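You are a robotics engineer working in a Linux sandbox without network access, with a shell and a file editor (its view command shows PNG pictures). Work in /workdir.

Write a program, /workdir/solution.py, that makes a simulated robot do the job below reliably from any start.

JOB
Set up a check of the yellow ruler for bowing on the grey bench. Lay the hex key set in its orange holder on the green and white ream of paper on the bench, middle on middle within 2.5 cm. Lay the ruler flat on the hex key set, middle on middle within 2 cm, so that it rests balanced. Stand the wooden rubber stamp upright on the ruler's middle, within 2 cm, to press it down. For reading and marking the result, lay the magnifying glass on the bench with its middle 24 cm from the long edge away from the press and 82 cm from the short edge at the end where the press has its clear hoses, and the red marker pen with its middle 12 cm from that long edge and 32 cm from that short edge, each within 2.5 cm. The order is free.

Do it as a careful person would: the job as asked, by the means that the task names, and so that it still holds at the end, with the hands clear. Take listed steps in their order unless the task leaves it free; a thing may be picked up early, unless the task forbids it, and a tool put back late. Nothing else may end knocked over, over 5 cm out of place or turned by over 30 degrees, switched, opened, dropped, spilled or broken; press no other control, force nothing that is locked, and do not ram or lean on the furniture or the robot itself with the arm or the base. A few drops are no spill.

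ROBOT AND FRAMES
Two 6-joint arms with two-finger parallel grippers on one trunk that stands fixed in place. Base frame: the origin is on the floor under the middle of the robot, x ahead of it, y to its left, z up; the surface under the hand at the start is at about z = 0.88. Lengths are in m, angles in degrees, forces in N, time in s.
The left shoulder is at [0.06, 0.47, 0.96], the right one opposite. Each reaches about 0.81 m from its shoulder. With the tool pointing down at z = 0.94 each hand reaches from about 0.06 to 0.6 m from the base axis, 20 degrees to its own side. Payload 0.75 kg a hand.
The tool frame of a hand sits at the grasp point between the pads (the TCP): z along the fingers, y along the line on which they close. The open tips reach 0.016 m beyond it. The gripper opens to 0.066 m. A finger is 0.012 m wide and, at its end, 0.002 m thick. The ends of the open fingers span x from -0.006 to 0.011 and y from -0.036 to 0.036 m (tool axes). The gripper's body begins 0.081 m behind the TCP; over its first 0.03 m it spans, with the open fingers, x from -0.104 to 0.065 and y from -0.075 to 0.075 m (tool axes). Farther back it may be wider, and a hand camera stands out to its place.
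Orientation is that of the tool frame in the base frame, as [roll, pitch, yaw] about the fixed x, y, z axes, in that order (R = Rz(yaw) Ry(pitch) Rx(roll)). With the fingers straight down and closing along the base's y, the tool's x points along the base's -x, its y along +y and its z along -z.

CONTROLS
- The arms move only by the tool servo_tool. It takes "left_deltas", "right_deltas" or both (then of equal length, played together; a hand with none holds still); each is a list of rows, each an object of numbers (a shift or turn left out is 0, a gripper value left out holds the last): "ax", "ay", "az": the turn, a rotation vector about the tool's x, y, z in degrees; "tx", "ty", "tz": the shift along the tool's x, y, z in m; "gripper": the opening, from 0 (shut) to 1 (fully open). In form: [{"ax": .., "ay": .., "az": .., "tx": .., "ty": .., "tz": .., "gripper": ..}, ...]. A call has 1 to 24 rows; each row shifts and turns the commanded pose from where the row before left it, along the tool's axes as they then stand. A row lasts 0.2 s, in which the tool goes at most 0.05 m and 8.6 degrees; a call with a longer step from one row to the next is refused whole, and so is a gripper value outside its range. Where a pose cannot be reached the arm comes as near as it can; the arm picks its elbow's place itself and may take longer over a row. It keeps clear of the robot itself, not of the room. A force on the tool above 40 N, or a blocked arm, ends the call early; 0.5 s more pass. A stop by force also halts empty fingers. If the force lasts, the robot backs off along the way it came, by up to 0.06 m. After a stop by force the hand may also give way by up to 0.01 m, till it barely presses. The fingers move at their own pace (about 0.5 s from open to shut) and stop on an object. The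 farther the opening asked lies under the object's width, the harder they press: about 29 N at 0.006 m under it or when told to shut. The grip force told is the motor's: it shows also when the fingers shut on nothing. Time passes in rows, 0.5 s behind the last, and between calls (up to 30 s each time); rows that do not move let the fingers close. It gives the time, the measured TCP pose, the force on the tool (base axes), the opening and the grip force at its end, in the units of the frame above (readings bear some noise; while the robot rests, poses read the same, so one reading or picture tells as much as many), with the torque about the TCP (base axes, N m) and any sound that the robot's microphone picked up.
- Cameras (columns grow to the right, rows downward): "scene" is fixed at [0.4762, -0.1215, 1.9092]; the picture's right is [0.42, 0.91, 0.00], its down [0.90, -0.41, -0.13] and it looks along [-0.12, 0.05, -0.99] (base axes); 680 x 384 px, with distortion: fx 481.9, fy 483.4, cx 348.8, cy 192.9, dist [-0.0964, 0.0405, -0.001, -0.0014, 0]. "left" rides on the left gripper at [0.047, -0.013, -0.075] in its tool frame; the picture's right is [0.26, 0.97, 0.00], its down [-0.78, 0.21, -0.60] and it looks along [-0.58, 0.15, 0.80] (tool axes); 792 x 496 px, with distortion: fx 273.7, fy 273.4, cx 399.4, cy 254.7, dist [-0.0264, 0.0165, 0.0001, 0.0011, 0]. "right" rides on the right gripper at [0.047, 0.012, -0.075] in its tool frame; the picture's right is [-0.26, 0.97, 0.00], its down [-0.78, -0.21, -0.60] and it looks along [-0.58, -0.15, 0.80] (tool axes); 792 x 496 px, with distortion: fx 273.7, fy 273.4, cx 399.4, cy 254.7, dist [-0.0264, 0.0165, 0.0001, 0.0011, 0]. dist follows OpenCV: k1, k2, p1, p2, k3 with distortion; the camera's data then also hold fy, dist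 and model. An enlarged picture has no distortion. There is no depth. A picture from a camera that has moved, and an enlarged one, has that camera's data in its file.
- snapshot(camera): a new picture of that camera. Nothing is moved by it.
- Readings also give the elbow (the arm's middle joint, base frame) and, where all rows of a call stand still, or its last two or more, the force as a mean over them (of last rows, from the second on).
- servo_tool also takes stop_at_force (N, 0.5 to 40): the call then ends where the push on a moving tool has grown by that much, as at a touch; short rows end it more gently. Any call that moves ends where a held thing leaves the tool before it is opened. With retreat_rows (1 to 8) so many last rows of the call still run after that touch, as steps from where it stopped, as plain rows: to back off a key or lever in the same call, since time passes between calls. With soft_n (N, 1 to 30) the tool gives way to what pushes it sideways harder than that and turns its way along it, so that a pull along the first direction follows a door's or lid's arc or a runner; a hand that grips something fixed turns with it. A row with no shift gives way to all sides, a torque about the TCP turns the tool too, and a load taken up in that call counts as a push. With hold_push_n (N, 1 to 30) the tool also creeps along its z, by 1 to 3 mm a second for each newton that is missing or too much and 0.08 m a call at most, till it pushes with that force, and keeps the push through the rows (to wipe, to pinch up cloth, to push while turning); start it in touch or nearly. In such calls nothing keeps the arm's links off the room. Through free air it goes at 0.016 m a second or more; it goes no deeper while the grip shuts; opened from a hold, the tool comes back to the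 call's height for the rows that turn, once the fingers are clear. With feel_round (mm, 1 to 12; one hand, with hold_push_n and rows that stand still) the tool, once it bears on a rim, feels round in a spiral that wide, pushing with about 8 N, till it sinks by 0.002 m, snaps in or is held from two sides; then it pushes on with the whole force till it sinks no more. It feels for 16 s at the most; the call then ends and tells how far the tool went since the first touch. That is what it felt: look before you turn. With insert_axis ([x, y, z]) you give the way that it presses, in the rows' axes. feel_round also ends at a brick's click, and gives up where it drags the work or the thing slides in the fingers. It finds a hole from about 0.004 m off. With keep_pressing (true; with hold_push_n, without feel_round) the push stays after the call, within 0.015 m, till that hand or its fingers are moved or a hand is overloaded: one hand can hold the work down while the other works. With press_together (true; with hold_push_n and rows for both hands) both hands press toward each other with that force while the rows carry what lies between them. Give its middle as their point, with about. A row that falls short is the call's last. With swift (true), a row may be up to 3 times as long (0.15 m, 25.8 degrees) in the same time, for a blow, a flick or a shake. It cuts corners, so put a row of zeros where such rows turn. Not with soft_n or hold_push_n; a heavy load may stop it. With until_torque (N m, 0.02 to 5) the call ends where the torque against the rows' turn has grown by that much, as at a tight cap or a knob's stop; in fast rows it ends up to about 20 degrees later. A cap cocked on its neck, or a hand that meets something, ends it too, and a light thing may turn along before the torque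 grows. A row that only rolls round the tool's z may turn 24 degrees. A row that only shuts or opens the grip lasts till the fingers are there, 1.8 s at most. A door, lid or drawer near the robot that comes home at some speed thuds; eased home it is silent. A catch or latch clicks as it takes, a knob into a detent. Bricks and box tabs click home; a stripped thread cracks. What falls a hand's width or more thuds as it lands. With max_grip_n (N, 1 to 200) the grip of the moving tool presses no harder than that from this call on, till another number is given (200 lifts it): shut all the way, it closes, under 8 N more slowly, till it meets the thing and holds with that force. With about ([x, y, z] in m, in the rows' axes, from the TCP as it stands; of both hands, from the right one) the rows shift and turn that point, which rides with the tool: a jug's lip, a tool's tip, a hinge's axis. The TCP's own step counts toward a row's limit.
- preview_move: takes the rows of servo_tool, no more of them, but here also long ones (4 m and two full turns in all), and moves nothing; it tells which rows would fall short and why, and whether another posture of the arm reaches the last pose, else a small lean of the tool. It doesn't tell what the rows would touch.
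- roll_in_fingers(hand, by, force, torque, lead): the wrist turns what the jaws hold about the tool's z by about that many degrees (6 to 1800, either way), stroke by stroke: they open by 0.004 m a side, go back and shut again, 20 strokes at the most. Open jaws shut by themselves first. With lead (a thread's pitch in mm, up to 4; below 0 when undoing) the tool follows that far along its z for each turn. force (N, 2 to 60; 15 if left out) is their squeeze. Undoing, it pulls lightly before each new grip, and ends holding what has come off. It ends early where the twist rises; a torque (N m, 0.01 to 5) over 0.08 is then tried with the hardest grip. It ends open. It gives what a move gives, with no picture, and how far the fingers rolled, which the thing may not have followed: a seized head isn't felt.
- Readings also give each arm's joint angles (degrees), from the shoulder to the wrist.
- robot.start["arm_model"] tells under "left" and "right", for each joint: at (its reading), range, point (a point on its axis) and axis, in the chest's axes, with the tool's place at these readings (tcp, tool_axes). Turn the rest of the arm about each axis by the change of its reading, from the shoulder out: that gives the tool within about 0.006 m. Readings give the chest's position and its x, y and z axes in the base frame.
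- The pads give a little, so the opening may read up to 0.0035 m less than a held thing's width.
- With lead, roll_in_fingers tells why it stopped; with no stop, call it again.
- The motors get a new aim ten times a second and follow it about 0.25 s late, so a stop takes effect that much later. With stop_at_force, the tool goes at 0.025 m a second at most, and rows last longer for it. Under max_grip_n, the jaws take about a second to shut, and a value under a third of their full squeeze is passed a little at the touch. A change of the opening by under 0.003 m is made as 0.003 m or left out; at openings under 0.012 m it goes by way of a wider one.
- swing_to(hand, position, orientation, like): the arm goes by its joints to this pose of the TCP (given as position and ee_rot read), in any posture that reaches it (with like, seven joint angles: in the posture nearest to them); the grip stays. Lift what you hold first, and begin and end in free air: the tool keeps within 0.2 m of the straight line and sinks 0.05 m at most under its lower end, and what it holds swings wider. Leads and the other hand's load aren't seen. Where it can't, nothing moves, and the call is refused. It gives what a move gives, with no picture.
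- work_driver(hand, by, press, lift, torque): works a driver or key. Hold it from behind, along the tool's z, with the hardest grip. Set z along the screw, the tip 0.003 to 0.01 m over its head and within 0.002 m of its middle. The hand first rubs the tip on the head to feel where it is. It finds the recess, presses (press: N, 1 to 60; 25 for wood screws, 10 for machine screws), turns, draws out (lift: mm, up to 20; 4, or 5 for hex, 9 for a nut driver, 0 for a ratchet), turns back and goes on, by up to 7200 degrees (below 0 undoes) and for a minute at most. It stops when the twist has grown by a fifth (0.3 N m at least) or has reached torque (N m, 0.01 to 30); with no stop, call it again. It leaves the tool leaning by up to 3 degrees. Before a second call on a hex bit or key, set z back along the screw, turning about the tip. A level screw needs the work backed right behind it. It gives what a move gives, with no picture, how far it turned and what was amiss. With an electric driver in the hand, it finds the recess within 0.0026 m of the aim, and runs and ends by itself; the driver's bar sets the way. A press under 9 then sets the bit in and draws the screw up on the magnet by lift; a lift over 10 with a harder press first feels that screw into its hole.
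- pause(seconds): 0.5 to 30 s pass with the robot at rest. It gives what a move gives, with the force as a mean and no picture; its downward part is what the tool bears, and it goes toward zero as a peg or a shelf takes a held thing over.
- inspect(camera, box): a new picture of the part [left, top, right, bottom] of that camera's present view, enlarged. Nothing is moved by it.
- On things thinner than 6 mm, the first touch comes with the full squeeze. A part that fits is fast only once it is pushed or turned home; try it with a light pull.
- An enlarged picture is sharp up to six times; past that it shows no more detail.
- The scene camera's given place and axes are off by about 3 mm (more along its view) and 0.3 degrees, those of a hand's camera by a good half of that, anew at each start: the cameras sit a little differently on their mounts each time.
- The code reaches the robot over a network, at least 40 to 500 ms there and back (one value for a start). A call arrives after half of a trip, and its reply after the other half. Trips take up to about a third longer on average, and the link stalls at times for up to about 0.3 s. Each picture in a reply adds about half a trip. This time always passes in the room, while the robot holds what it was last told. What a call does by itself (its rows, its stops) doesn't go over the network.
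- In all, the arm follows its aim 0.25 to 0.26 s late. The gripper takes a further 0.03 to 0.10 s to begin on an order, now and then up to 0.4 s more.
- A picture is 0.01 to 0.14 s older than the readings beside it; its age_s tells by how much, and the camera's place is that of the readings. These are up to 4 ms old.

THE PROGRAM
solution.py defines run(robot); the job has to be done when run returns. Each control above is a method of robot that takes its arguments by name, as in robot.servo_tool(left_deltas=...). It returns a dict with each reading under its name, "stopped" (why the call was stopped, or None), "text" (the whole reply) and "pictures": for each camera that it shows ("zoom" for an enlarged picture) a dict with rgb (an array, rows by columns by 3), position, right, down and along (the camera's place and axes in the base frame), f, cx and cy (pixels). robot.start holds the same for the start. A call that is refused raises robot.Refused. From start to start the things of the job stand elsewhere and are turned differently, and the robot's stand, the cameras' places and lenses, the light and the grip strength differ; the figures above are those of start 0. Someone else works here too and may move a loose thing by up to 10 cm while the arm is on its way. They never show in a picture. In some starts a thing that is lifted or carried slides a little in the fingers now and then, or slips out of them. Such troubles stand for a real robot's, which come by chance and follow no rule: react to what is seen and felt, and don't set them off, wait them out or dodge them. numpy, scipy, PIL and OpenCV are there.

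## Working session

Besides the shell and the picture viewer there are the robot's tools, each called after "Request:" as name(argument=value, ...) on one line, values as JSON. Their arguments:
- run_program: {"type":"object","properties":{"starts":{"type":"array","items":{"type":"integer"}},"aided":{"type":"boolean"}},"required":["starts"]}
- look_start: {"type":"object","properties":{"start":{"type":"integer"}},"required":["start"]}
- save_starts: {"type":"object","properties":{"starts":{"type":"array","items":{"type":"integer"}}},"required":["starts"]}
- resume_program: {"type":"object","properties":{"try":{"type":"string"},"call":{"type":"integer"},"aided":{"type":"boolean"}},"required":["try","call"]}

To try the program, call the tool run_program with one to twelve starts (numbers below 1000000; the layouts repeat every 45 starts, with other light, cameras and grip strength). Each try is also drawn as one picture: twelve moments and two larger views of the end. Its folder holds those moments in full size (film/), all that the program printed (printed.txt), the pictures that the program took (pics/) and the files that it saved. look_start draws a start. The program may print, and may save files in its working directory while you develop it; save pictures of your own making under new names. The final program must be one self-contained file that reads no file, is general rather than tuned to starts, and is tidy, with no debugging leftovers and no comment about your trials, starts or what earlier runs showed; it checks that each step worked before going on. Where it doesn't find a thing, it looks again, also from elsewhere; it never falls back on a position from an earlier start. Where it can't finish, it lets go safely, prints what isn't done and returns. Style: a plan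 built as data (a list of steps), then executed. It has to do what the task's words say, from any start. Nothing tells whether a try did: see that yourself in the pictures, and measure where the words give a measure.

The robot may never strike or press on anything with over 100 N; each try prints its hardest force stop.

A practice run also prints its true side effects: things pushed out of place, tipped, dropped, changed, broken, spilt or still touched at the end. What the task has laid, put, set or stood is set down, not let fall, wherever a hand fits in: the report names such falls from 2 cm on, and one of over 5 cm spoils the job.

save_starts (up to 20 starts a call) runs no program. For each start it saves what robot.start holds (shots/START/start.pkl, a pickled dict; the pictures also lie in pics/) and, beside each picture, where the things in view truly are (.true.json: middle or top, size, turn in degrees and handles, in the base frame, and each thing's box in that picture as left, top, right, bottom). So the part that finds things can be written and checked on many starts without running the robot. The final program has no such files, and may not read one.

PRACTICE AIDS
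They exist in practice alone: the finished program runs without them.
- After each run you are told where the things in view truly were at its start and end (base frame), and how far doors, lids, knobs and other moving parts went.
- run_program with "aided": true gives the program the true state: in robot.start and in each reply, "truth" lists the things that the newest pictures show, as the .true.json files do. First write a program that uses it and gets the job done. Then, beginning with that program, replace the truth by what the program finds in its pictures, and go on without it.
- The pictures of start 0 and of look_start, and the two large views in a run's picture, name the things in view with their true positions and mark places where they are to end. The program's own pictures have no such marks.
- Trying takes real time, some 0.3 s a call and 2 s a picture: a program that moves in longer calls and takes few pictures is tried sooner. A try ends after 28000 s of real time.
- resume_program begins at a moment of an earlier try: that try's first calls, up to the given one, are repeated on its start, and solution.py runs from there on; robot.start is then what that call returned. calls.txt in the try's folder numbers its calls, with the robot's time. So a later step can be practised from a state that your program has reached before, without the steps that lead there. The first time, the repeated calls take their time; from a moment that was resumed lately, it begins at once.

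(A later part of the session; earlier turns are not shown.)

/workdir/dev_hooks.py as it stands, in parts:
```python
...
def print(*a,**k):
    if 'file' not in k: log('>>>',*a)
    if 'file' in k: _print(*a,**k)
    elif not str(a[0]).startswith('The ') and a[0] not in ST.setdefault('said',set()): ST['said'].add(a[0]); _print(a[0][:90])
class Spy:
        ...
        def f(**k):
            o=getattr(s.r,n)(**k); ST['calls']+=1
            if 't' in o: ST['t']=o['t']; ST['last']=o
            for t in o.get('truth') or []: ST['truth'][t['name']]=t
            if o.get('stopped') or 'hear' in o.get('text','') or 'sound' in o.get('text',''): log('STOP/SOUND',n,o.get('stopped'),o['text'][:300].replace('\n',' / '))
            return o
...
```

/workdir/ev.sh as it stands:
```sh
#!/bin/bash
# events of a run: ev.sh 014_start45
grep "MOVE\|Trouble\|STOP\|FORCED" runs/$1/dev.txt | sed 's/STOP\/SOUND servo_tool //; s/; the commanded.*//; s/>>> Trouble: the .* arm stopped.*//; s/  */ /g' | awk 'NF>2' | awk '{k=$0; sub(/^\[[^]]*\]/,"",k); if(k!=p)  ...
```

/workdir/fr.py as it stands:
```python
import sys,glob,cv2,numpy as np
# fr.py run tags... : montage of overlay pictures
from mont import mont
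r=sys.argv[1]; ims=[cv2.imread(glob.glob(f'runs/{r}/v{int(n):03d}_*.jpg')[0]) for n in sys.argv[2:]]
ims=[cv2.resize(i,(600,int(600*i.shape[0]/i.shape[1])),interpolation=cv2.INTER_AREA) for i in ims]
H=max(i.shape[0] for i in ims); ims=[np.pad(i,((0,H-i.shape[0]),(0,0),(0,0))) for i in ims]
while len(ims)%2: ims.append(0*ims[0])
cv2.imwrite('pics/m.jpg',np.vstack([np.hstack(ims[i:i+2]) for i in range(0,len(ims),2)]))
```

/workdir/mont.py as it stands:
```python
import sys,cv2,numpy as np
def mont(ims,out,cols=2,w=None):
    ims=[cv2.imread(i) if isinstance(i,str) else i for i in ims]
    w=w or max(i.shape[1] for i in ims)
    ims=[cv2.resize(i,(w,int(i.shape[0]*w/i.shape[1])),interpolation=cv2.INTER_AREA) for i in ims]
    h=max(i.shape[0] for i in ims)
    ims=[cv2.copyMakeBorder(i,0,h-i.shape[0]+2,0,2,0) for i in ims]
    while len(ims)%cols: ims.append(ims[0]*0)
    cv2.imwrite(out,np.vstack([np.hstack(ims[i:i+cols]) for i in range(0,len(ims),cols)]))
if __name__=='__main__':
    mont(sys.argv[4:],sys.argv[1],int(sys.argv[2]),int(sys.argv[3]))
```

```bash
cd /workdir && for s in 52 56 59; do echo == $s; ./ev.sh 015_start$s | cut -c1-230; done; ls runs/015_start50 | grep -v "^v"; sed -n '/^\[261 /,/^\[426 /p' runs/015_start50/dev.txt | cut -c1-210 | grep -v "      line"
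```

```text
== 52
[13 t4] MOVE hex key set left cost 1.6 lean 30 roll 0 s -1 to [454.9 -18.7 946.5] yaw -52
[34 t44] FORCED DROP hex key set 14 25 [455. 76.4 976.1]
[36 t46] >>> Trouble: dropped on purpose.
[48 t58] MOVE hex key set left cost 0.4 lean 30 roll 0 s -1 to [454.9 -18.9 946.5] yaw -52
[71 t88] FORCED DROP hex key set 8 15 [456. 37.7 969.8]
[73 t91] >>> Trouble: dropped on purpose.
[85 t102] MOVE hex key set left cost 0.3 lean 30 roll 0 s -1 to [454.9 -18.9 946.5] yaw -52
[133 t158] MOVE marker pen left cost 0.0 lean 0 roll 0 s 2 to [336.9 163.8 889. ] yaw -42
[157 t199] FORCED DROP marker pen 14 15 [345.6 174.9 915.5]
[159 t202] >>> Trouble: dropped on purpose.
[171 t212] MOVE marker pen left cost 0.0 lean 0 roll 0 s 2 to [336.9 163.8 889. ] yaw -42
[226 t281] MOVE ruler right cost 3.6 lean 38 roll 0 s -48 to [454.2 -19.3 962. ] yaw 78
[253 t318] stopped in row 6 (right hand): the held thing left the tool
[265 t329] MOVE ruler right cost 3.4 lean 30 roll 0 s -46 to [454.2 -19.3 962. ] yaw 78
[328 t406] MOVE rubber stamp right cost 0.5 lean 30 roll 0 s -1 to [ 454.6 -19.3 1002.5] yaw 58
[347 t434] FORCED DROP rubber stamp 18 27 [ 484.9 -132.1 1036.8]
[349 t436] >>> Trouble: dropped on purpose.
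[382 t499] >>> Trouble: not to be seen: rubber stamp.
== 56
[11 t4] MOVE hex key set left cost 0.5 lean 23 roll 0 s 0 to [421.5 -22.3 946.5] yaw -51
[32 t48] FORCED DROP hex key set 22 23 [422.8 -10. 977.5]
[34 t50] >>> Trouble: dropped on purpose.
[46 t62] MOVE marker pen left cost 0.1 lean 0 roll 0 s 2 to [336.2 157.6 889. ] yaw -31
[71 t108] FORCED DROP marker pen 9 10 [337.1 168.4 917.8]
[73 t110] >>> Trouble: dropped on purpose.
[85 t121] MOVE ruler right cost 1.5 lean 8 roll 0 s 27 to [419.5 -8. 961.5] yaw -131
[115 t174] FORCED DROP ruler 43 46 [418.2 -18.1 997.6]
[117 t177] >>> Trouble: dropped on purpose.
[129 t187] MOVE ruler right cost 0.1 lean 15 roll 0 s -3 to [419.4 -8.1 961.5] yaw -131
[188 t257] MOVE magnifying glass right cost 0.9 lean 23 roll 0 s 8 to [ 449.9 -339.3 889. ] yaw 39
[215 t294] FORCED DROP magnifying glass 10 18 [ 395.3 -441.8 940.7]
[217 t296] >>> Trouble: dropped on purpose.
[229 t307] MOVE magnifying glass right cost 0.9 lean 23 roll 0 s 8 to [ 449.9 -339.3 889. ] yaw 39
[283 t372] MOVE ruler right cost 4.1 lean 15 roll 0 s -3 to [ 600. -200. 881.5] yaw -160
[310 t412] stopped in row 17 (right hand): the held thing left the tool
[322 t424] MOVE hex key set left cost 0.2 lean 23 roll 0 s 0 to [421.3 -22.1 946.5] yaw -51
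[344 t460] FORCED DROP hex key set 6 7 [421.4 -15.8 977.5]
[346 t463] >>> Trouble: dropped on purpose.
[358 t475] MOVE ruler right cost 0.1 lean 15 roll 0 s -3 to [420.4 -14.4 961.5] yaw -131
[416 t544] MOVE rubber stamp right cost 0.3 lean 23 roll 0 s -0 to [ 415.3 -9.6 1002. ] yaw 29
[436 t571] FORCED DROP rubber stamp 9 25 [ 362.1 -181. 1013.4]
[437 t572] None t: 572.0 / left_position: [0.1005, 0.2801, 1.1176] / left_ee_rot: [179.9, -0.7, 109.9] / left_force: [-0.2, 0.6, 0
[438 t573] >>> Trouble: dropped on purpose.
[468 t634] >>> Trouble: not to be seen: rubber stamp.
== 59
[13 t4] MOVE hex key set left cost 1.4 lean 38 roll 0 s -17 to [540.1 -30.1 946.5] yaw -41
[33 t52] FORCED DROP hex key set 14 27 [495.9 106.4 976.7]
[35 t55] >>> Trouble: dropped on purpose.
[47 t68] MOVE hex key set left cost 1.0 lean 45 roll 0 s -3 to [540.2 -30.6 946.5] yaw -41
[67 t105] FORCED DROP hex key set 17 19 [536.2 -14.1 974.8]
[69 t108] >>> Trouble: dropped on purpose.
[81 t123] MOVE marker pen left cost 0.1 lean 0 roll 0 s 2 to [390.4 152.4 889. ] yaw -1
[107 t172] FORCED DROP marker pen 6 14 [407.4 256.1 914.7]
[109 t175] >>> Trouble: dropped on purpose.
[121 t187] MOVE marker pen left cost 0.1 lean 0 roll 0 s 2 to [390.4 152.4 889. ] yaw -1
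[180 t275] MOVE ruler right cost 0.9 lean 30 roll 0 s -16 to [536.6 -13.5 961.5] yaw 49
[208 t321] FORCED DROP ruler 3 32 [ 371.8 -204.1 909.8]
[210 t324] >>> Trouble: dropped on purpose.
[222 t335] MOVE ruler right cost 0.9 lean 30 roll 0 s -16 to [536.6 -13.5 961.5] yaw 49
[251 t384] stopped in row 2 (right hand): the held thing left the tool
[263 t398] MOVE rubber stamp right cost 0.8 lean 45 roll 0 s 2 to [ 530.8 -13.1 1002. ] yaw -131
[287 t440] FORCED DROP rubber stamp 17 23 [ 579.2 -96.2 1026.4]
[289 t444] >>> Trouble: dropped on purpose.
[301 t459] MOVE rubber stamp right cost 0.6 lean 45 roll 0 s 2 to [ 530.7 -13.2 1002. ] yaw -131
[332 t505] >>> Trouble: the ruler is not where it was.
[338 t512] MOVE rubber stamp right cost 0.0 lean 45 roll 0 s 2 to [ 530.7 -13.2 1002. ] yaw -131
[368 t553] MOVE magnifying glass right cost 1.0 lean 8 roll 0 s 10 to [ 506.7 -343. 889. ] yaw 69
[396 t597] stopped in row 12 (right hand): the held thing left the tool
[409 t610] MOVE magnifying glass right cost 1.0 lean 8 roll 0 s 10 to [ 506.7 -343. 889. ] yaw 69
calls.txt
dev.txt
film
film.png
lag.pkl
pics
printed.txt
solution.py
[261 t306]     grip 0.0 -> 0.0 f 21.1 moved [ 0.2 -0.  -0.1 -0.  -0.  -0. ]
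[261 t306] >>> Trouble: dropped on purpose.
[262 t307]     grip 56.0 -> 55.9 f 0.0 moved [ 0.1 -0.  -0.1 -0.  -0.  -0. ]
[265 t316]   travelled right off [ 0.3 -1.   0.5 -0.1  0.1 -0.3] q [ 77. -30. 107.  -1. 106.   5.]
[273 t317] survey v49  rea:0.502,-0.045,0.880,2 rub:0.478,-0.239,0.883,180 mag:0.380,-0.414,0.880,-0 hex:0.502,-0.045,0.934,-48 mar:0.341,0.103,0.880,-108 rul:0.480,-0.058,0.961,30
[273 t317]    miss {'hex': 0, 'mar': 1, 'rul': 25, 'mag': 85}
[273 t317] MOVE ruler right cost 0.2 lean 23 roll 0 s 1 to [502.1 -44.9 962. ] yaw 42
[273 t317] >>> The right hand moves the ruler.
[274 t320]     grip 56.0 -> 55.9 f 0.1 moved [-0.2  0.8  0.3  0.1 -0.  -0. ]
[276 t328]   travelled right off [-1.6 -1.  11.6  0.1 -0.2 -0.1] q [46. 33. 54. -7. 73. 16.]
[278 t328]     check v50 {'rea': 0.99, 'mag': 1.0, 'hex': 0.08, 'mar': 0.88, 'rul': 1.0}
[279 t328]   look v51 reach 30 share 0.78 moved [-2.2 -0.8  0.2  0.1 -0.3  0. ] sd [0.5 0.7 0.6 0.2 0.2 0.2] grey [159. 148. 142.]
[279 t328]     shares {'rea': 0.69, 'hex': 0.96, 'rul': 0.64} target moved [ 0.3 -0.5  3.1]
[280 t330]   travelled right off [ 0.2 -0.4 12.   0.1 -0.3 -0.2] q [45. 34. 53. -6. 73. 12.]
[282 t330]     check v52 {'rea': 0.98, 'mag': 1.0, 'hex': 0.09, 'mar': 0.89, 'rul': 0.72}
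[283 t330]   look v53 reach 20 share 0.85 moved [-0.  -0.4 -0.4  0.   0.   0. ] sd [0.5 0.6 0.5 0.2 0.2 0.2] grey [150. 140. 134.]
[283 t330]     shares {'rea': 0.72, 'hex': 0.97, 'rul': 0.63} target moved [ 0.1 -0.2  0.5]
[284 t332]     settled in 1 [ 0.2 -0.4  1.2 -0.  -0.4 -0.1] trim [0. 0. 0. 0. 0. 0.]
[287 t334]   look v54 reach 20 share 0.82 moved [-0.4 -0.2  0.2 -0.  -0.  -0. ] sd [0.4 0.6 0.5 0.2 0.2 0.2] grey [167. 157. 149.]
[287 t334]     shares {'rea': 0.79, 'hex': 0.95, 'rul': 0.58} target moved [ 0.1 -0.2  0.3]
[288 t335]     settled in 1 [ 0.2 -0.2  1.6  0.3 -0.2 -0.2] trim [0. 0. 0. 0. 0. 0.]
[290 t337]     settled in 1 [ 0.2 -0.2  1.3  0.1 -0.2  0.1] trim [0. 0. 0. 0. 0. 0.]
[298 t345]     touch z [10.5 10.5  4.5  6.4  3.1  3.1  1.   0.8  0.4] xy [0.8 0.5]
[300 t348] STOP/SOUND servo_tool stopped in row 2 (right hand): the force on the tool passed its limit at 40 N (the readings are from after the stop); the commanded pose is now the measured one t: 347.6 / left_
[300 t348] >>> Trouble: the right arm stopped in row 2 (right hand): the force on the tool passed its limit at 40 N (the readings are from after the stop); the commanded pose is now the measured one.
[302 t356]   travelled right off [ 0.3 -2.4 -1.1  1.  -0.8  0.2] q [ 77. -31. 108.  -1. 105.   5.]
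[318 t365]   travelled left off [-0.4  1.   2.1  0.1 -0.1 -0.1] q [-47.  20.  55.  -6. 114. -25.]
[319 t365]   look v55 reach 20 share 0.96 moved [-0.2 -0.6  1.2  0.2  0.1  0. ] sd [1.  1.2 1.6 0.2 0.2 0.1] grey [147. 147. 144.]
[320 t371]   travelled left off [-2.1  0.2  2.4 -0.1  0.1 -0.3] q [-14. -13.  90.  -6. 118. -16.]
[321 t371]   look v56 reach 20 share 0.30 moved [-0.  -0.1  0.2 -0.1 -0.  -0. ] sd [2.8 2.9 2.7 0.3 0.4 0.4] grey [163. 162. 160.]
[322 t377]   travelled left off [-0.7  2.5  2.  -0.2 -0.   0.1] q [-63.  25.  45.  -3. 125.  -5.]
[323 t377]   look v57 reach 20 share 0.87 moved [ 0.8  0.4  0.6 -0.2  0.4  0.1] sd [0.8 1.2 1.  0.1 0.2 0.1] grey [193. 192. 189.]
[324 t383]   travelled left off [-0.6  1.2 -0.1 -0.1  0.1 -0.1] q [-77. -30. 107.  -2. 103.  -8.]
[325 t384] survey v58  rea:0.505,-0.045,0.880,1 rub:0.478,-0.239,0.883,180 mag:0.380,-0.414,0.880,-0 mar:0.341,0.103,0.880,-108 hex:0.522,-0.047,0.933,132 rul:0.438,-0.119,0.932,22
[325 t384]    miss {'hex': 17, 'mar': 1, 'rul': 111, 'mag': 85}
[325 t384] MOVE ruler right cost 1.6 lean 38 roll 0 s -18 to [522.1 -47.  961.5] yaw 41
[325 t384] >>> The right hand moves the ruler.
[326 t385]     grip 56.0 -> 55.4 f 0.1 moved [-0.8  3.1  1.3  0.6  0.1 -0. ]
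[328 t392]   travelled right off [-1.9 -0.3 24.6 -0.1  0.1  0.3] q [ 49.   9. 100. -27.  43.  42.]
[331 t392]     check v59 {'rea': 0.92, 'rub': 0.94, 'mag': 1.0, 'mar': 0.88, 'hex': 0.19, 'rul': 0.01}
[331 t392] >>> Trouble: the ruler is not where it was.
[333 t399]   travelled right off [ 1.   0.1 -0.2  0.  -0.1 -0.1] q [ 76. -30. 107.  -1. 105.   5.]
[346 t407]   travelled left off [-0.4  2.   1.5 -0.2 -0.1 -0.1] q [-47.  20.  55.  -6. 113. -25.]
[347 t407]   look v60 reach 20 share 0.97 moved [-0.2 -0.5  1.1  0.3 -0.  -0.1] sd [0.9 1.2 1.5 0.2 0.2 0.1] grey [149. 149. 146.]
[348 t413]   travelled left off [-1.  -0.3  1.2 -0.2 -0.  -0.4] q [-14. -13.  90.  -6. 117. -16.]
[349 t413]   look v61 reach 20 share 0.33 moved [ 0.1  0.   0.  -0.  -0.   0. ] sd [2.8 2.8 2.6 0.3 0.4 0.4] grey [145. 146. 143.]
[350 t420]   travelled left off [-2.1  1.   1.3 -0.1 -0.1  0.1] q [-63.  25.  45.  -3. 125.  -5.]
[351 t420]   look v62 reach 20 share 0.88 moved [ 0.7  0.2  0.3 -0.1  0.4  0. ] sd [0.8 1.1 1.  0.1 0.2 0.1] grey [197. 197. 193.]
[352 t425]   travelled left off [ 0.5  1.4  1.8 -0.2  0.1  0.2] q [-77. -30. 107.  -2. 103.  -8.]
[353 t426] survey v63  rea:0.505,-0.045,0.880,1 rub:0.478,-0.239,0.883,180 mag:0.380,-0.414,0.880,-0 mar:0.341,0.103,0.880,-108 hex:0.522,-0.047,0.933,132 rul:0.398,-0.135,0.932,22
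[353 t426]    miss {'hex': 17, 'mar': 1, 'rul': 152, 'mag': 85}
[353 t426] MOVE ruler right cost 1.7 lean 45 roll 0 s -5 to [521.8 -46.9 961.5] yaw 41
[353 t426] >>> The right hand moves the ruler.
[354 t427]     grip 56.0 -> 55.4 f 0.1 moved [-0.7  2.1  0.6  0.4  0.1  0.1]
[356 t433]   travelled right off [-0.7 -1.9 23.7 -0.5  0.2 -0. ] q [ 53.   3. 112. -44.  36.  60.]
[359 t433]     check v64 {'rea': 0.93, 'rub': 0.96, 'mag': 1.0, 'mar': 0.85, 'hex': 0.26, 'rul': 0.08}
[360 t433]   look v65 reach 32 share 0.66 moved [ 1.   0.8  0.5 -0.3  0.1  0.1] sd [0.8 1.1 0.7 0.2 0.2 0.3] grey [137. 128. 121.]
[360 t433] >>> Trouble: the ruler is not where it was.
[362 t441]   travelled right off [-0.8 -2.3 -0.4 -0.1 -0.   0.1] q [ 77. -31. 107.  -1. 106.   5.]
[375 t449]   travelled left off [-0.7  1.   0.4  0.1  0.   0.1] q [-48.  20.  55.  -6. 113. -25.]
[376 t449]   look v66 reach 20 share 0.97 moved [ 0.  -0.5  0.9  0.2 -0.1 -0. ] sd [0.9 1.2 1.5 0.2 0.2 0.1] grey [162. 162. 159.]
[377 t455]   travelled left off [-1.2 -0.2  0.8 -0.   0.3 -0.2] q [-14. -13.  90.  -6. 117. -16.]
[378 t455]   look v67 reach 20 share 0.33 moved [ 0.3  0.2 -0.3  0.1 -0.   0. ] sd [2.7 2.8 2.6 0.3 0.4 0.3] grey [174. 174. 171.]
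[379 t461]   travelled left off [ 0.7  2.9  1.9 -0.   0.2  0.1] q [-63.  25.  44.  -3. 126.  -5.]
[380 t461]   look v68 reach 20 share 0.87 moved [ 0.4  0.4  0.3 -0.1  0.4  0. ] sd [0.8 1.2 1.  0.1 0.2 0.1] grey [193. 192. 189.]
[381 t467]   travelled left off [-0.7  1.5  0.   0.1 -0.2  0.1] q [-77. -30. 107.  -2. 103.  -9.]
[382 t468] survey v69  rea:0.505,-0.045,0.880,1 rub:0.478,-0.239,0.883,180 mag:0.380,-0.414,0.880,-0 mar:0.341,0.103,0.880,-108 hex:0.522,-0.047,0.933,132 rul:0.441,-0.118,0.932,22
[382 t468]    miss {'hex': 17, 'mar': 1, 'rul': 108, 'mag': 85}
[382 t468] MOVE ruler right cost 1.6 lean 38 roll 0 s -18 to [521.8 -46.9 961.5] yaw 41
[382 t468] >>> The right hand moves the ruler.
[383 t469]     grip 56.0 -> 55.4 f 0.0 moved [-1.2  3.   1.2  0.2 -0.2  0. ]
[385 t476]   travelled right off [-0.4 -1.  24.4 -0.2  0.1  0.1] q [ 49.   9. 100. -27.  42.  42.]
[388 t476]     check v70 {'rea': 0.92, 'rub': 1.0, 'mag': 1.0, 'mar': 0.89, 'hex': 0.26, 'rul': 0.01}
[389 t476]   look v71 reach 23 share 0.69 moved [ 0.4  0.9  0.4 -0.1  0.1 -0.1] sd [0.7 0.9 0.6 0.2 0.2 0.3] grey [121. 112. 106.]
[389 t476]     shares {'rea': 0.79, 'rub': 0.92, 'hex': 0.68, 'rul': 0.0} target moved [0. 0. 0.]
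[390 t478]   travelled right off [-0.  -0.8  9.9  0.2 -0.3 -0. ] q [ 49.  10. 102. -29.  39.  44.]
[393 t478]     check v72 {'rea': 0.92, 'rub': 0.95, 'mag': 1.0, 'mar': 0.87, 'hex': 0.26, 'rul': 0.01}
[394 t478]   look v73 reach 20 share 0.64 moved [ 0.   0.  -0.4 -0.1  0.  -0.1] sd [0.6 0.8 0.6 0.2 0.2 0.2] grey [121. 113. 107.]
[394 t478]     shares {'rea': 0.87, 'rub': 0.83, 'hex': 0.67, 'rul': 0.0} target moved [0. 0. 0.]
[397 t482]     settled in 3 [ 0.3  0.5 -0.4  0.2 -0.2  0.1] trim [-1.2  1.9  0.2  2.6 -1.4 -1.4]
[400 t484]   look v74 reach 20 share 0.58 moved [ 0.1  0.2  0.1 -0.  -0.  -0.1] sd [0.6 0.8 0.6 0.2 0.2 0.2] grey [120. 112. 105.]
[400 t484]     shares {'rea': 1.0, 'rub': 0.75, 'hex': 0.61, 'rul': 0.01} target moved [0. 0. 0.]
[401 t486]     settled in 1 [0.3 0.7 0.5 0.1 0.1 0.1] trim [-1.2  1.9  0.2  2.6 -1.4 -1.4]
[403 t488]     settled in 1 [0.1 0.8 0.7 0.3 0.  0.1] trim [-1.2  1.9  0.2  2.6 -1.4 -1.4]
[407 t492]     touch z [16.  15.6 15.4 15.5 15.3] xy [0.7 1.6]
[409 t494]     grip 0.0 -> 0.0 f 21.7 moved [-0.5  0.4  0.2  0.2  0.2 -0. ]
[409 t494] >>> Trouble: the ruler is not in the right hand.
[410 t496]     grip 56.0 -> 56.1 f 0.3 moved [ 0.  -0.4 -0.7 -0.   0.1 -0. ]
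[413 t504]   travelled right off [ 0.6 -1.2 -0.9 -0.1 -0.  -0. ] q [ 76. -31. 107.  -1. 105.   5.]
[424 t504] survey v75  rea:0.505,-0.045,0.880,1 rub:0.478,-0.239,0.883,180 mag:0.380,-0.414,0.880,-0 mar:0.341,0.103,0.880,-108 hex:0.525,-0.044,0.933,130 rul:0.496,-0.086,0.932,18
[424 t504]    miss {'hex': 20, 'mar': 1, 'mag': 85}
[424 t504] MOVE magnifying glass right cost 1.4 lean 8 roll 0 s 10 to [ 457.5 -396.5  889. ] yaw 71
[424 t504] >>> The right hand moves the magnifying glass.
[425 t509]     grip 40.0 -> 40.2 f 0.1 moved [-0.6  1.5  0.6  0.3 -0.2  0.1]
[427 t515]   travelled right off [-1.2 -1.3 64.8 -0.1  0.  -0. ] q [ 10.  -8. 112.  -2.  71.   9.]
[429 t515]     check v76 {'rea': 0.94, 'rub': 0.95, 'mag': 1.0, 'mar': 0.85, 'hex': 0.25, 'rul': 0.76}
[430 t515]   look v77 reach 26 share 1.00 moved [-2.2  0.1 -0.8 -0.   0.  -0.2] sd [1.4 1.4 1.8 0.4 0.4 0.3] grey [169. 159. 152.]
[430 t515]     shares {'mag': 1.0} target moved [ 0.  -0.1  0.1]
[431 t518]   travelled right off [ 0.3 -0.9  3.4  0.1  0.  -0.2] q [  9.  -3. 119.  -2.  59.   9.]
[433 t518]     check v78 {'rea': 0.94, 'rub': 0.95, 'mag': 1.0, 'mar': 0.87, 'hex': 0.25, 'rul': 0.76}
[434 t518]   look v79 reach 25 share 0.95 moved [ 0.4 -0.  -0.3 -0.   0.1 -0. ] sd [1.  1.  1.4 0.5 0.4 0.2] grey [146. 137. 131.]
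[434 t518]     shares {'mag': 0.92} target moved [-0. -0.  0.]
[436 t521]     settled in 2 [-0.5  0.1  0.  -0.  -0.   0.2] trim [ 0.2  0.1 -2.   1.   1.7 -1.2]
[439 t523]   look v80 reach 20 share 0.93 moved [ 0.2  0.2 -0.  -0.   0.  -0. ] sd [0.9 0.9 1.1 0.5 0.4 0.2] grey [140. 132. 126.]
[439 t523]     shares {'mag': 0.91} target moved [-0. -0.  0.]
[440 t524]     settled in 1 [-1.   0.2 -0.4 -0.   0.3  0. ] trim [ 0.2  0.1 -2.   1.   1.7 -1.2]
[443 t528]     settled in 1 [-0.6  0.3 -0.4  0.1  0.1  0. ] trim [ 0.2  0.1 -2.   1.   1.7 -1.2]
[448 t533]     touch z [7.2 5.7 3.7 2.1 1.6 1.4] xy [1.2 0.4]
[450 t535]     grip 0.0 -> 16.5 f 26.7 moved [0.  0.3 0.1 0.1 0.  0. ]
[451 t538] FORCED DROP magnifying glass 9 24 [ 401.7 -410.1  934.6]
[452 t539]     grip 22.5 -> 22.5 f 0.0 moved [-0.4 -0.1  0.4 -0.1  0.2  0. ]
[453 t540]     grip 0.0 -> 0.0 f 19.1 moved [0.2 0.1 0.1 0.  0.  0. ]
[453 t540] >>> Trouble: dropped on purpose.
[454 t541]     grip 40.0 -> 40.0 f 0.1 moved [0.2 0.1 0.2 0.1 0.  0.1]
[457 t550]   travelled right off [-0.5 -1.9 -0.8 -0.  -0.1 -0.3] q [ 76. -31. 107.  -1. 106.   5.]
[465 t551] survey v81  rea:0.505,-0.045,0.880,1 rub:0.478,-0.239,0.883,180 mar:0.341,0.103,0.880,-108 hex:0.525,-0.044,0.933,130 rul:0.496,-0.086,0.932,18 mag:0.403,-0.407,0.880,20
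[465 t551]    miss {'hex': 19, 'mar': 1, 'mag': 61}
[465 t551] MOVE magnifying glass right cost 1.4 lean 8 roll 0 s 10 to [ 457.5 -396.5  889. ] yaw 71
[465 t551] >>> The right hand moves the magnifying glass.
[466 t554]     grip 40.0 -> 40.0 f 0.1 moved [-0.2  1.1  0.8  0.2  0.   0.1]
[468 t561]   travelled right off [-0.5  0.5 63.4 -0.1  0.  -0. ] q [  9.  -3. 107.   1.  71. -13.]
[470 t561]     check v82 {'rea': 0.94, 'rub': 0.95, 'mar': 0.87, 'hex': 0.24, 'rul': 0.76, 'mag': 0.95}
[471 t561]   look v83 reach 21 share 0.97 moved [ 0.1 -0.2 -0.4 -0.   0.1 -0.1] sd [0.8 1.2 1.7 0.4 0.3 0.1] grey [156. 147. 140.]
[471 t561]     shares {'mag': 0.96} target moved [-0.  -0.   0.2]
[472 t564]   travelled right off [-0.2 -0.5  3.9 -0.2 -0.1  0.1] q [  9.   1. 114.   1.  59. -14.]
[474 t564]     check v84 {'rea': 0.94, 'rub': 0.95, 'mar': 0.87, 'hex': 0.24, 'rul': 0.76, 'mag': 0.94}
[475 t564]   look v85 reach 23 share 0.95 moved [ 0.1  0.2 -0.2 -0.  -0.   0.1] sd [0.7 0.8 1.3 0.4 0.2 0.1] grey [164. 154. 148.]
[475 t564]     shares {'mag': 0.94} target moved [-0.   0.  -0.1]
[476 t566]     settled in 1 [ 0.  -0.2 -0.4 -0.3  0.2  0.2] trim [0. 0. 0. 0. 0. 0.]
[479 t568]   look v86 reach 20 share 0.95 moved [ 0.   0.  -0.2  0.   0.   0. ] sd [0.6 0.7 1.  0.3 0.2 0.1] grey [156. 146. 140.]
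[479 t568]     shares {'mag': 0.95} target moved [0. 0. 0.]
[480 t569]     settled in 1 [-0.7  0.1 -0.5 -0.1  0.3 -0. ] trim [0. 0. 0. 0. 0. 0.]
[483 t572]     settled in 1 [-0.8 -0.  -0.3 -0.1  0.3 -0.1] trim [0. 0. 0. 0. 0. 0.]
[488 t577]     touch z [7.4 5.6 3.4 1.6 1.5 1.4] xy [ 0.3 -0.3]
[490 t579]     grip 0.0 -> 16.5 f 26.8 moved [-0.6  0.9 -0.   0.1  0.   0. ]
[491 t585]   travelled right off [-1.5 -0.3 31.9 -0.1  0.2 -0. ] q [  8.  11.  98.   7.  70. -67.]
[493 t585]     check v87 {'rea': 0.94, 'rub': 0.95, 'mar': 0.84, 'hex': 0.25, 'rul': 0.76}
[494 t585]   look v88 reach 31 share 0.78 moved [ 1.2  1.8  0.7 -0.   0.1 -0.1] sd [2.6 3.1 1.9 0.3 0.4 0.3] grey [166. 156. 149.]
[494 t585]     shares {'rea': 0.93, 'hex': 0.94, 'rul': 0.0} target moved 
[494 t585]     load v89 share 0.860691799774641 change in tool axes [ 0.8 -0.1  0.8 -0.  -0.4 -0.1] width 16.4
[495 t587]     settled in 1 [-0.1 -0.2 -0.1  0.1  0.1  0.1] trim [0. 0. 0. 0. 0. 0.]
[500 t591]   look v90 reach 33 share 0.71 moved [-0.5  1.1  0.7 -0.1  0.2 -0.1] sd [1.6 2.7 1.6 0.3 0.4 0.3] grey [145. 135. 129.]
[500 t591]     shares {'rea': 0.77, 'rub': 1.0, 'rul': 0.0} target moved 
[500 t591]     load v91 share 0.8661020755071276 change in tool axes [-1.5 -0.1  3.  -0.  -1.2  0.3] width 16.4
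[502 t593]     settled in 2 [-0.8 -0.1 -0.7  0.1 -0.  -0. ] trim [ 0.6  1.5 -4.1 -0.9  2.9  1. ]
[504 t595]     settled in 1 [-0.1 -1.  -0.  -0.1  0.2  0.1] trim [ 0.6  1.5 -4.1 -0.9  2.9  1. ]
[510 t601]     touch z [ 8.2  6.5  4.7  3.   1.3  0.7 -0.1] xy [ 1.6 -0.2]
[512 t604]     grip 31.2 -> 31.4 f 0.0 moved [ 0.4 -0.4 -0.1 -0.  -0.   0. ]
[515 t614]   travelled right off [ 0.2 -0.9 -0.8  0.1  0.1 -0.2] q [ 76. -31. 107.  -1. 105.   5.]
[523 t614] survey v92  rea:0.505,-0.045,0.880,1 rub:0.478,-0.239,0.883,180 mar:0.341,0.103,0.880,-108 hex:0.525,-0.044,0.933,130 rul:0.496,-0.086,0.932,18 mag:0.459,-0.399,0.880,71
[523 t614]    miss {'hex': 19, 'mar': 1, 'mag': 5}
[523 t614] MOVE hex key set left cost 11.4 lean 45 roll 0 s 18 to [400.   -0.  946.5] yaw 60
[523 t614] >>> The left hand moves the hex key set.
[524 t620]     grip 51.5 -> 51.7 f 0.0 moved [ 1.2 -0.3 -0.6  0.6 -0.1 -0.2]
[526 t629]   travelled left off [-1.6 -0.6 12.4 -0.5 -0.5 -0. ] q [-47.  39.  54.  -5.  42.   3.]
[527 t629]     check v93 {'rea': 0.91, 'rub': 0.96, 'mar': 0.65, 'rul': 0.75, 'mag': 0.9}
[528 t629]   look v94 reach 28 share 0.76 moved [-0.1  0.3  2.7  0.   0.   0. ] sd [0.5 0.4 0.6 0.1 0.1 0.1] grey [177. 177. 174.]
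[528 t629]     shares {'rea': 0.8, 'rub': 0.98, 'hex': 0.68, 'rul': 0.0, 'mag': 0.78} target moved [ 0.6 -1.1 -0.9]
[529 t631]   travelled left off [-1.7  0.3 14.  -0.6 -0.6  0.2] q [-47.  39.  54.  -6.  41.   5.]
[530 t631]     check v95 {'rea': 0.91, 'rub': 0.95, 'mar': 0.66, 'rul': 0.75, 'mag': 0.91}
[531 t631]   look v96 reach 20 share 0.75 moved [-0.2 -0.1 -0.3  0.1  0.1  0. ] sd [0.4 0.4 0.5 0.1 0.1 0.1] grey [168. 168. 165.]
[531 t631]     shares {'rea': 0.78, 'rub': 1.0, 'hex': 0.68, 'rul': 0.0, 'mag': 0.84} target moved [ 0.2 -0.2 -0. ]
[534 t634]     settled in 3 [-0.2 -0.  -1.  -0.2  0.2 -0.1] trim [ 0.5  4.4 -2.5 -1.   3.1 -1.3]
[537 t637]   look v97 reach 20 share 0.50 moved [-0.   0.  -0.2 -0.  -0.1 -0. ] sd [0.4 0.4 0.6 0.1 0.2 0.1] grey [180. 180. 177.]
[537 t637]     shares {'rea': 0.55, 'rub': 0.19, 'hex': 0.71, 'rul': 0.0, 'mag': 0.77} target moved [-0.   0.1  0.1]
[538 t638]     settled in 1 [ 0.1 -0.2  0.5 -0.3  0.4  0.1] trim [ 0.5  4.4 -2.5 -1.   3.1 -1.3]
[542 t642]     settled in 1 [ 0.  -0.   1.2 -0.2  0.   0.1] trim [ 0.5  4.4 -2.5 -1.   3.1 -1.3]
[543 t643]     grip 0.0 -> 35.6 f 27.1 moved [ 0.7 -0.3 -0.7 -0.2 -0.4  0.1]
[545 t650]   travelled left off [-0.9  1.   3.5  0.3  0.5 -0.1] q [-38.  40.  55. -47.  81.  87.]
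[547 t650]     check v98 {'rea': 0.91, 'rub': 0.95, 'mar': 0.86, 'rul': 0.0, 'mag': 0.9}
[547 t650] >>> Trouble: the ruler is not where it was.
[548 t656]   travelled left off [-1.1 -0.2 -2.1  0.   0.5  0.3] q [-14.  18.  92. -45.  87. 114.]
[555 t656] survey v99  rea:0.505,-0.045,0.880,1 rub:0.478,-0.239,0.883,180 mar:0.341,0.103,0.880,-108 mag:0.459,-0.399,0.880,71 rul:0.354,-0.232,0.880,44
[555 t656]    miss {'mar': 1, 'mag': 5}
[555 t656] MOVE hex key set left cost 0.0 lean 45 roll 0 s 18 to [505.4 -45.5 946.5] yaw 131
[555 t656] >>> The left hand moves the hex key set.
[557 t665]   travelled left off [-0.6  1.7  7.3  0.1  0.1 -0.1] q [-49.  36.  61.  -3.  37.   0.]
[559 t665]     check v100 {'rea': 0.94, 'rub': 0.95, 'mar': 0.66, 'mag': 0.92, 'rul': 0.01}
[559 t665] >>> Trouble: the ruler is not where it was.
[560 t671]   travelled left off [ 0.1 -0.8 -2.3  0.1  0.4  0.1] q [-26.   1. 115. -41.  27.  53.]
[566 t671] survey v101  rea:0.505,-0.046,0.880,1 rub:0.478,-0.239,0.883,180 mar:0.341,0.103,0.880,-108 mag:0.459,-0.399,0.880,71 rul:0.359,-0.252,0.880,47
[566 t671]    miss {'mar': 1, 'mag': 5}
[566 t671] MOVE hex key set left cost 0.0 lean 45 roll 0 s 18 to [505.2 -45.5 946.5] yaw 131
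[566 t671] >>> The left hand moves the hex key set.
[567 t677]   travelled left off [-1.3  1.   4.   0.2 -0.1 -0.1] q [-49.  36.  62.  -3.  37.   0.]
[568 t677]     check v102 {'rea': 0.94, 'rub': 0.95, 'mar': 0.65, 'mag': 0.91, 'rul': 0.64}
[569 t677]   look v103 reach 20 share 0.78 moved [-0.3  0.3 -0.3 -0.1 -0.2 -0. ] sd [0.9 0.8 0.8 0.2 0.2 0.2] grey [175. 174. 171.]
[569 t677]     shares {'rea': 0.88, 'rub': 0.38, 'mag': 0.59} target moved [ 0.5 -0.3  0.2]
[569 t677]     load v104 share 0.9082153278258516 change in tool axes [0.2 0.3 0.7 0.1 0.9 0.2] width 35.6
[570 t678]     settled in 1 [-0.4 -0.1 -0.1 -0.1  0.1  0.1] trim [0. 0. 0. 0. 0. 0.]
[572 t679]   look v105 reach 20 share 0.82 moved [-0.3 -0.2 -0.  -0.1 -0.1 -0. ] sd [1.  0.7 0.8 0.2 0.2 0.2] grey [161. 160. 157.]
[572 t679]     shares {'rea': 0.83, 'rub': 0.0, 'mag': 0.66} target moved [ 0.1  0.1 -0. ]
[572 t679]     load v106 share 0.9089519889689897 change in tool axes [-0.1 -0.1 -0.1  0.   0.   0.1] width 35.6
[573 t681]     settled in 1 [-0.9  0.3  0.1  0.1  0.1 -0.2] trim [0. 0. 0. 0. 0. 0.]
[575 t683]     settled in 1 [-0.  -0.2 -0.1 -0.  -0.1  0. ] trim [0. 0. 0. 0. 0. 0.]
[581 t689]     touch z [9.1 6.4 5.3 2.8 2.  1.8 0.5] xy [ 1.1 -1. ]
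[583 t691]     grip 58.0 -> 57.5 f 0.2 moved [-0.4  0.2 -1.2  0.1  0.1 -0. ]
[586 t702]   travelled left off [ 0.8 -0.3 -0.  -0.1 -0.4  0.1] q [-77. -30. 107.  -1. 103.  -8.]
[594 t702] survey v107  rea:0.505,-0.045,0.880,1 rub:0.478,-0.239,0.883,180 mar:0.341,0.103,0.880,-108 mag:0.459,-0.399,0.880,71 rul:0.362,-0.262,0.880,49 hex:0.507,-0.045,0.933,131
[594 t702]    miss {'hex': 2, 'mar': 1, 'rul': 260, 'mag': 5}
[594 t702] MOVE ruler right cost 1.2 lean 23 roll 0 s -1 to [506.8 -45.4 962. ] yaw -139
[594 t702] >>> The right hand moves the ruler.
[595 t705]     grip 56.0 -> 56.4 f 0.0 moved [-0.4  3.6  0.5  0.3  0.  -0.4]
[597 t715]   travelled right off [-1.2 -1.4 81.1 -0.1  0.   0.1] q [ 36.  17.  82.  -5. 105. 165.]
[599 t715]     check v108 {'rea': 0.97, 'rub': 1.0, 'mar': 0.87, 'rul': 1.0, 'hex': 0.32}
[600 t715]   look v109 reach 32 share 0.54 moved [ 2.5 -2.1 -1.5  0.1 -0.1  0.1] sd [2.1 1.8 1.9 0.5 0.5 0.3] grey [161. 150. 144.]
[600 t715]     shares {'mag': 0.75, 'rul': 0.63} target moved [-6.9  4.5  3.2]
[601 t718]   travelled right off [-1.  -1.1 10.1 -0.1 -0.2  0.1] q [ 38.  20.  91.  -6.  93. 165.]
[604 t718]     check v110 {'rea': 0.97, 'mar': 0.87, 'mag': 0.45, 'hex': 0.32}
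[605 t718]   look v111 reach 33 share 0.36 moved [-0.9  0.8 -0.4  0.  -0.1  0. ] sd [2.2 2.3 2.2 0.5 0.5 0.4] grey [139. 130. 124.]
[605 t718]     shares {'rul': 0.51} target moved [ 3.6 -4.  -2. ]
[607 t721]     settled in 2 [-0.2 -0.   0.9  0.  -0.  -0.1] trim [ 1.4  2.  -1.4  0.  -0.4  1.7]
[610 t723]   look v112 reach 41 share 0.42 moved [ 1.3 -1.  -0.3  0.1 -0.  -0.1] sd [2.1 2.3 2.2 0.5 0.5 0.4] grey [143. 135. 128.]
[610 t723]     shares {'rul': 0.48} target moved [-1.8  1.1  1.2]
[611 t724]     settled in 1 [ 0.2 -0.8 -1.   0.   0.2 -0.2] trim [ 1.4  2.  -1.4  0.  -0.4  1.7]
[613 t726]     settled in 1 [-0.5 -0.4 -0.1 -0.2  0.   0.1] trim [ 1.4  2.  -1.4  0.  -0.4  1.7]
[618 t731]     touch z [7.3 5.6 4.6 2.6 1.7 1.7] xy [-0.9 -1. ]
[620 t733]     grip 0.0 -> 28.3 f 27.2 moved [-0.3 -0.2  0.2 -0.1  0.1  0. ]
[623 t746]   travelled right off [ 0.3 -1.1 14.4  0.1 -0.3 -0.1] q [43. 42. 38. -2. 79.  1.]
[626 t746]     check v113 {'rea': 0.98, 'mar': 0.87, 'mag': 0.5, 'hex': 0.03}
[627 t746]   look v114 reach 23 share 0.69 moved [-1.2 -1.1 -0.8  0.1  0.2  0.1] sd [0.7 1.  0.9 0.3 0.2 0.2] grey [188. 176. 167.]
[627 t746]     shares {'rea': 0.5, 'hex': 0.44} target moved [0. 0. 0.]
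[627 t746]     load v115 share 0.14516129032258066 change in tool axes [0. 0. 0. 0. 0. 0.] width 28.3
[630 t750]     settled in 3 [ 0.3 -0.4 -0.2 -0.  -0.1 -0.3] trim [ 0.4  5.  -1.7  1.1  1.5  1.2]
[633 t752]   look v116 reach 20 share 0.73 moved [-0.3 -0.2  0.   0.1 -0.1  0. ] sd [0.6 0.8 0.7 0.3 0.2 0.1] grey [177. 166. 158.]
[633 t752]     shares {'rea': 0.62, 'hex': 0.45} target moved [0. 0. 0.]
[633 t752]     load v117 share 0.27598524960688386 change in tool axes [0. 0. 0. 0. 0. 0.] width 28.3
[638 t758]     settled in 5 [-0.6 -0.8  0.5 -0.2  0.   0.2] trim [ 0.4  8.  -8.   1.9  7.9 -2.7]
[640 t760]     settled in 1 [-0.7 -0.1  0.2  0.   0.3 -0.1] trim [ 0.4  8.  -8.   1.9  7.9 -2.7]
[645 t765]     touch z [7.4 3.  2.6 2.1 2.3 2. ] xy [-0.7  0.1]
[647 t767]     grip 56.0 -> 56.1 f 0.1 moved [ 0.1 -0.3  0.2 -0.1 -0.1  0.2]
[650 t776]   travelled right off [ 0.2 -1.7 -0.7  0.2 -0.1 -0.2] q [ 76. -31. 107.  -1. 105.   5.]
[662 t777] survey v118  rea:0.505,-0.045,0.880,1 rub:0.478,-0.239,0.883,180 mar:0.341,0.103,0.880,-108 mag:0.459,-0.399,0.880,71 hex:0.501,-0.039,0.933,131 rul:0.503,-0.044,0.960,41
[662 t777]    miss {'hex': 8, 'mar': 1, 'rul': 6, 'rub': 196, 'mag': 5}
[662 t777] >>> Not done: rubber stamp.
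```

```bash
cd /workdir && ls runs/015_start50/pics | awk -F_ '{print $1"_"$2}' | tr '\n' ' ' | cut -c1-1500; python3 - <<'E'
import cv2,glob,numpy as np
r='runs/015_start50/'
fs=sorted(glob.glob(r+'pics/*scene.png'))
print([f.split('/')[-1] for f in fs])
E
```

```text
000_left.json 000_left.png 000_right.json 000_right.png 000_scene.json 000_scene.png 003_scene.json 003_scene.png 004_zoom.json 004_zoom.png 005_zoom.json 005_zoom.png 006_zoom.json 006_zoom.png 007_zoom.json 007_zoom.png 008_zoom.json 008_zoom.png 009_zoom.json 009_zoom.png 011_zoom.json 011_zoom.png 012_zoom.json 012_zoom.png 015_left.json 015_left.png 019_scene.json 019_scene.png 020_left.json 020_left.png 022_scene.json 022_scene.png 023_zoom.json 023_zoom.png 024_left.json 024_left.png 029_left.json 029_left.png 047_scene.json 047_scene.png 048_zoom.json 048_zoom.png 049_zoom.json 049_zoom.png 050_zoom.json 050_zoom.png 051_zoom.json 051_zoom.png 052_zoom.json 052_zoom.png 053_zoom.json 053_zoom.png 057_scene.json 057_scene.png 058_left.json 058_left.png 060_scene.json 060_scene.png 061_left.json 061_left.png 065_left.json 065_left.png 086_scene.json 086_scene.png 087_zoom.json 087_zoom.png 088_zoom.json 088_zoom.png 089_zoom.json 089_zoom.png 090_zoom.json 090_zoom.png 091_zoom.json 091_zoom.png 092_zoom.json 092_zoom.png 093_zoom.json 093_zoom.png 094_zoom.json 094_zoom.png 095_zoom.json 095_zoom.png 100_scene.json 100_scene.png 101_left.json 101_left.png 103_scene.json 103_scene.png 104_left.json 104_left.png 111_left.json 111_left.png 122_scene.json 122_scene.png 123_zoom.json 123_zoom.png 124_left.json 124_left.png 128_left.json 128_left.png 149_scene.json 149_scene.png 150_zoom.json 150_zoom.png 151_zoom.json 151_zoom.png 152_zoom.json 152_zoom.png 153_zoom.json 15
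['000_scene.png', '003_scene.png', '019_scene.png', '022_scene.png', '047_scene.png', '057_scene.png', '060_scene.png', '086_scene.png', '100_scene.png', '103_scene.png', '122_scene.png', '149_scene.png', '159_scene.png', '163_scene.png', '191_scene.png', '201_scene.png', '205_scene.png', '224_scene.png', '255_scene.png', '266_scene.png', '270_scene.png', '296_scene.png', '306_scene.png', '310_scene.png', '334_scene.png', '360_scene.png', '366_scene.png', '389_scene.png', '396_scene.png', '419_scene.png', '424_scene.png', '449_scene.png', '462_scene.png', '466_scene.png', '494_scene.png', '504_scene.png', '508_scene.png', '527_scene.png', '552_scene.png', '562_scene.png', '565_scene.png', '581_scene.png', '584_scene.png', '593_scene.png', '596_scene.png', '603_scene.png', '623_scene.png', '633_scene.png', '637_scene.png', '659_scene.png', '687_scene.png']
```

```bash
cd /workdir && python3 fr.py 015_start50 49 54 55 71 107 112
```

```text
(no output)
```

View /workdir/pics/m.jpg

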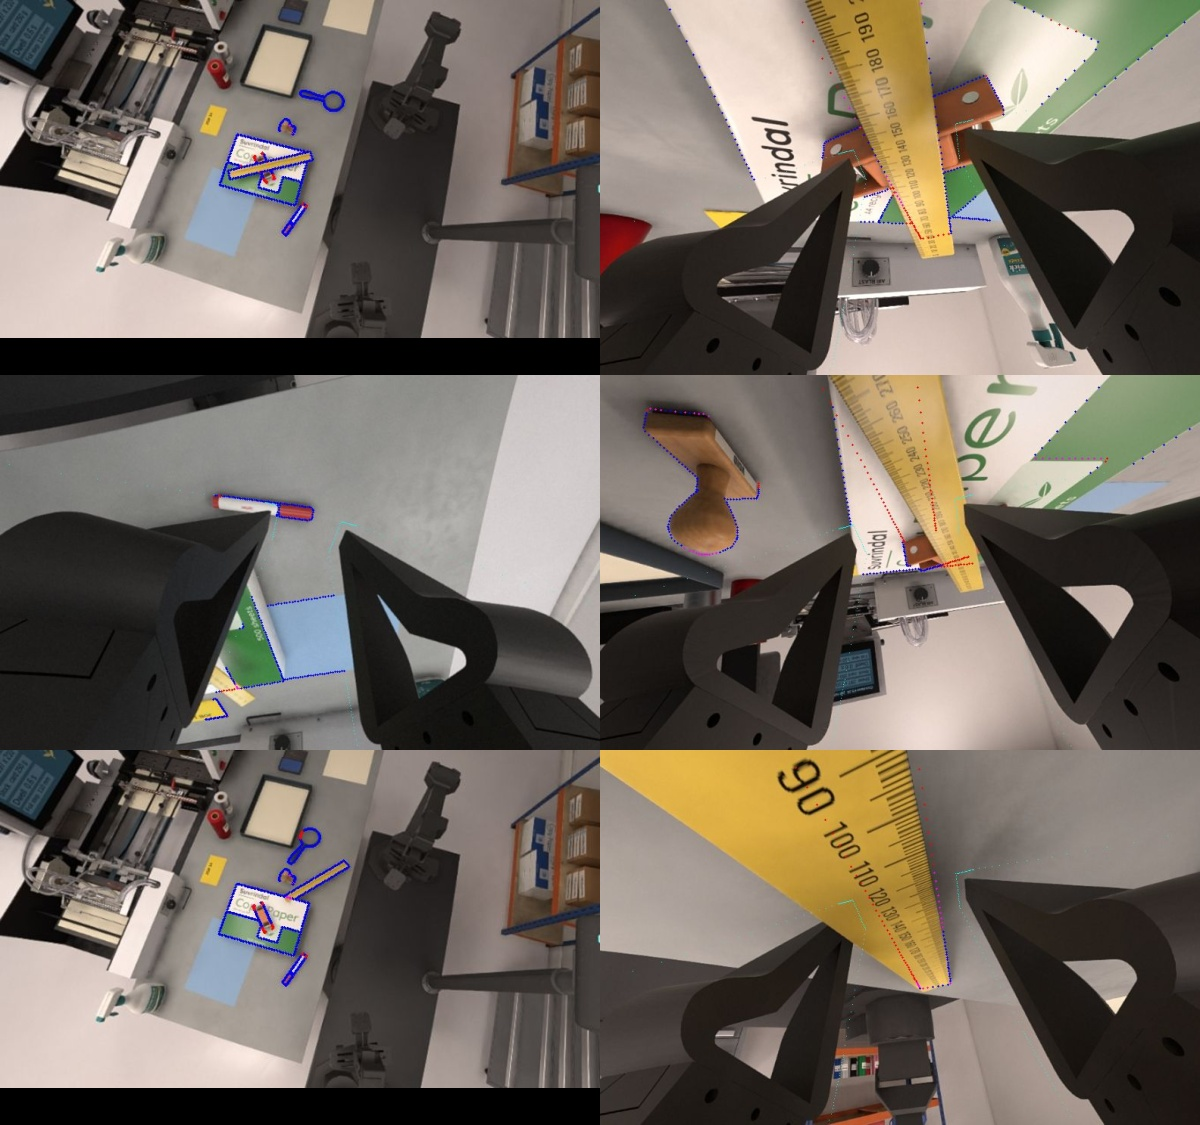

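```bash
cd /workdir && sed -n '/^\[24[0-9] /,/^\[263 t398\] MOVE/p' runs/015_start59/dev.txt | cut -c1-250 | grep -v "      line"; cat runs/015_start59/printed.txt | tail -20; tail -3 runs/015_start59/dev.txt; for s in 48 51 52 56; do ls runs/015_start$s/pics | grep scene.png | tail -1; done; ls runs/015_start59/film
```

```text
[244 t369]     touch z [8.  7.9 5.4 2.8 2.7 2.8] xy [0.3 0.2]
[246 t372]     grip 0.0 -> 32.9 f 33.0 moved [ 0.6 -0.3  0.1 -0.1 -0.2  0.1]
[248 t380]   travelled right off [-1.5 -0.  17.6  0.3 -0.3 -0. ] q [43. 43. 38.  3. 70. -5.]
[249 t380]     check v44 {'rea': 1.0, 'rub': 0.98, 'mag': 1.0, 'mar': 0.95}
[250 t380]   look v45 reach 35 share 0.94 moved [ 1.3  0.6 -0.3  0.3  0.   0.1] sd [0.4 0.7 0.7 0.2 0.1 0.1] grey [154. 165. 172.]
[250 t380]     shares {'rea': 0.66, 'hex': 0.95} target moved [-0.1 -0.  -0.3]
[250 t380]     load v46 share 0.984932131461533 change in tool axes [ 4.  -0.2  3.9  0.   4.7  0.1] width 32.7
[251 t384] STOP/SOUND servo_tool stopped in row 2 (right hand): the held thing left the tool; the commanded pose is now the measured one t: 383.7 / left_position: [0.0998, 0.2801, 1.1179] / left_ee_rot: [179.9, -0.5, 110.1] / left_force: [-0.5, 0.4, 
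[251 t384] >>> Trouble: the right arm stopped in row 2 (right hand): the held thing left the tool; the commanded pose is now the measured one.
[252 t386]     grip 56.0 -> 55.9 f 0.0 moved [ 0.  -0.1  0.1 -0.1  0.1  0. ]
[255 t397]   travelled right off [-2.7 -2.   2.3  1.4 -1.6 -0.2] q [ 79. -32. 108.  -2. 104.  11.]
[263 t398] survey v47  rea:0.540,-0.030,0.880,89 rub:0.626,-0.281,0.880,-180 mag:0.376,-0.456,0.880,-0 hex:0.537,-0.013,0.933,-36 mar:0.391,0.152,0.880,-1 rul:0.531,-0.013,0.960,47
[263 t398]    miss {'hex': 17, 'mar': 1, 'rul': 6, 'rub': 284, 'mag': 173}
[263 t398] MOVE rubber stamp right cost 0.8 lean 45 roll 0 s 2 to [ 530.8  -13.1 1002. ] yaw -131
Trouble: dropped on purpose.
Trouble: the right arm stopped in row 2 (right hand): the held thing left the tool; the co
Trouble: the ruler is not where it was.
Trouble: the right arm stopped in row 12 (right hand): the held thing left the tool; the c
All is done.
[473 t699] survey v83  rea:0.540,-0.030,0.880,89 hex:0.537,-0.013,0.933,-36 mar:0.391,0.152,0.880,-1 rul:0.531,-0.013,0.960,47 rub:0.534,-0.012,0.963,-132 mag:0.510,-0.347,0.880,68
[473 t699]    miss {'hex': 17, 'mar': 1, 'rul': 6, 'rub': 3, 'mag': 1}
[473 t699] >>> All is done.
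586_scene.png
619_scene.png
607_scene.png
632_scene.png
00_0s.png
01_39s.png
02_105s.png
03_165s.png
04_235s.png
05_313s.png
06_413s.png
07_474s.png
08_512s.png
09_567s.png
10_657s.png
11_704s.png
```

```bash
cd /workdir && python3 - <<'E'
import cv2,glob,numpy as np
ims=[]
for s in (48,51,52,56,59,50):
    f=sorted(glob.glob(f'runs/015_start{s}/pics/*scene.png'),key=lambda p:int(p.split('/')[-1].split('_')[0]))[-1]
    im=cv2.imread(f)[40:290,200:450]; ims.append(cv2.resize(im,(500,500),interpolation=cv2.INTER_CUBIC))
cv2.imwrite('pics/m.jpg',np.vstack([np.hstack(ims[:3]),np.hstack(ims[3:])]))
E
```

```text
(no output)
```

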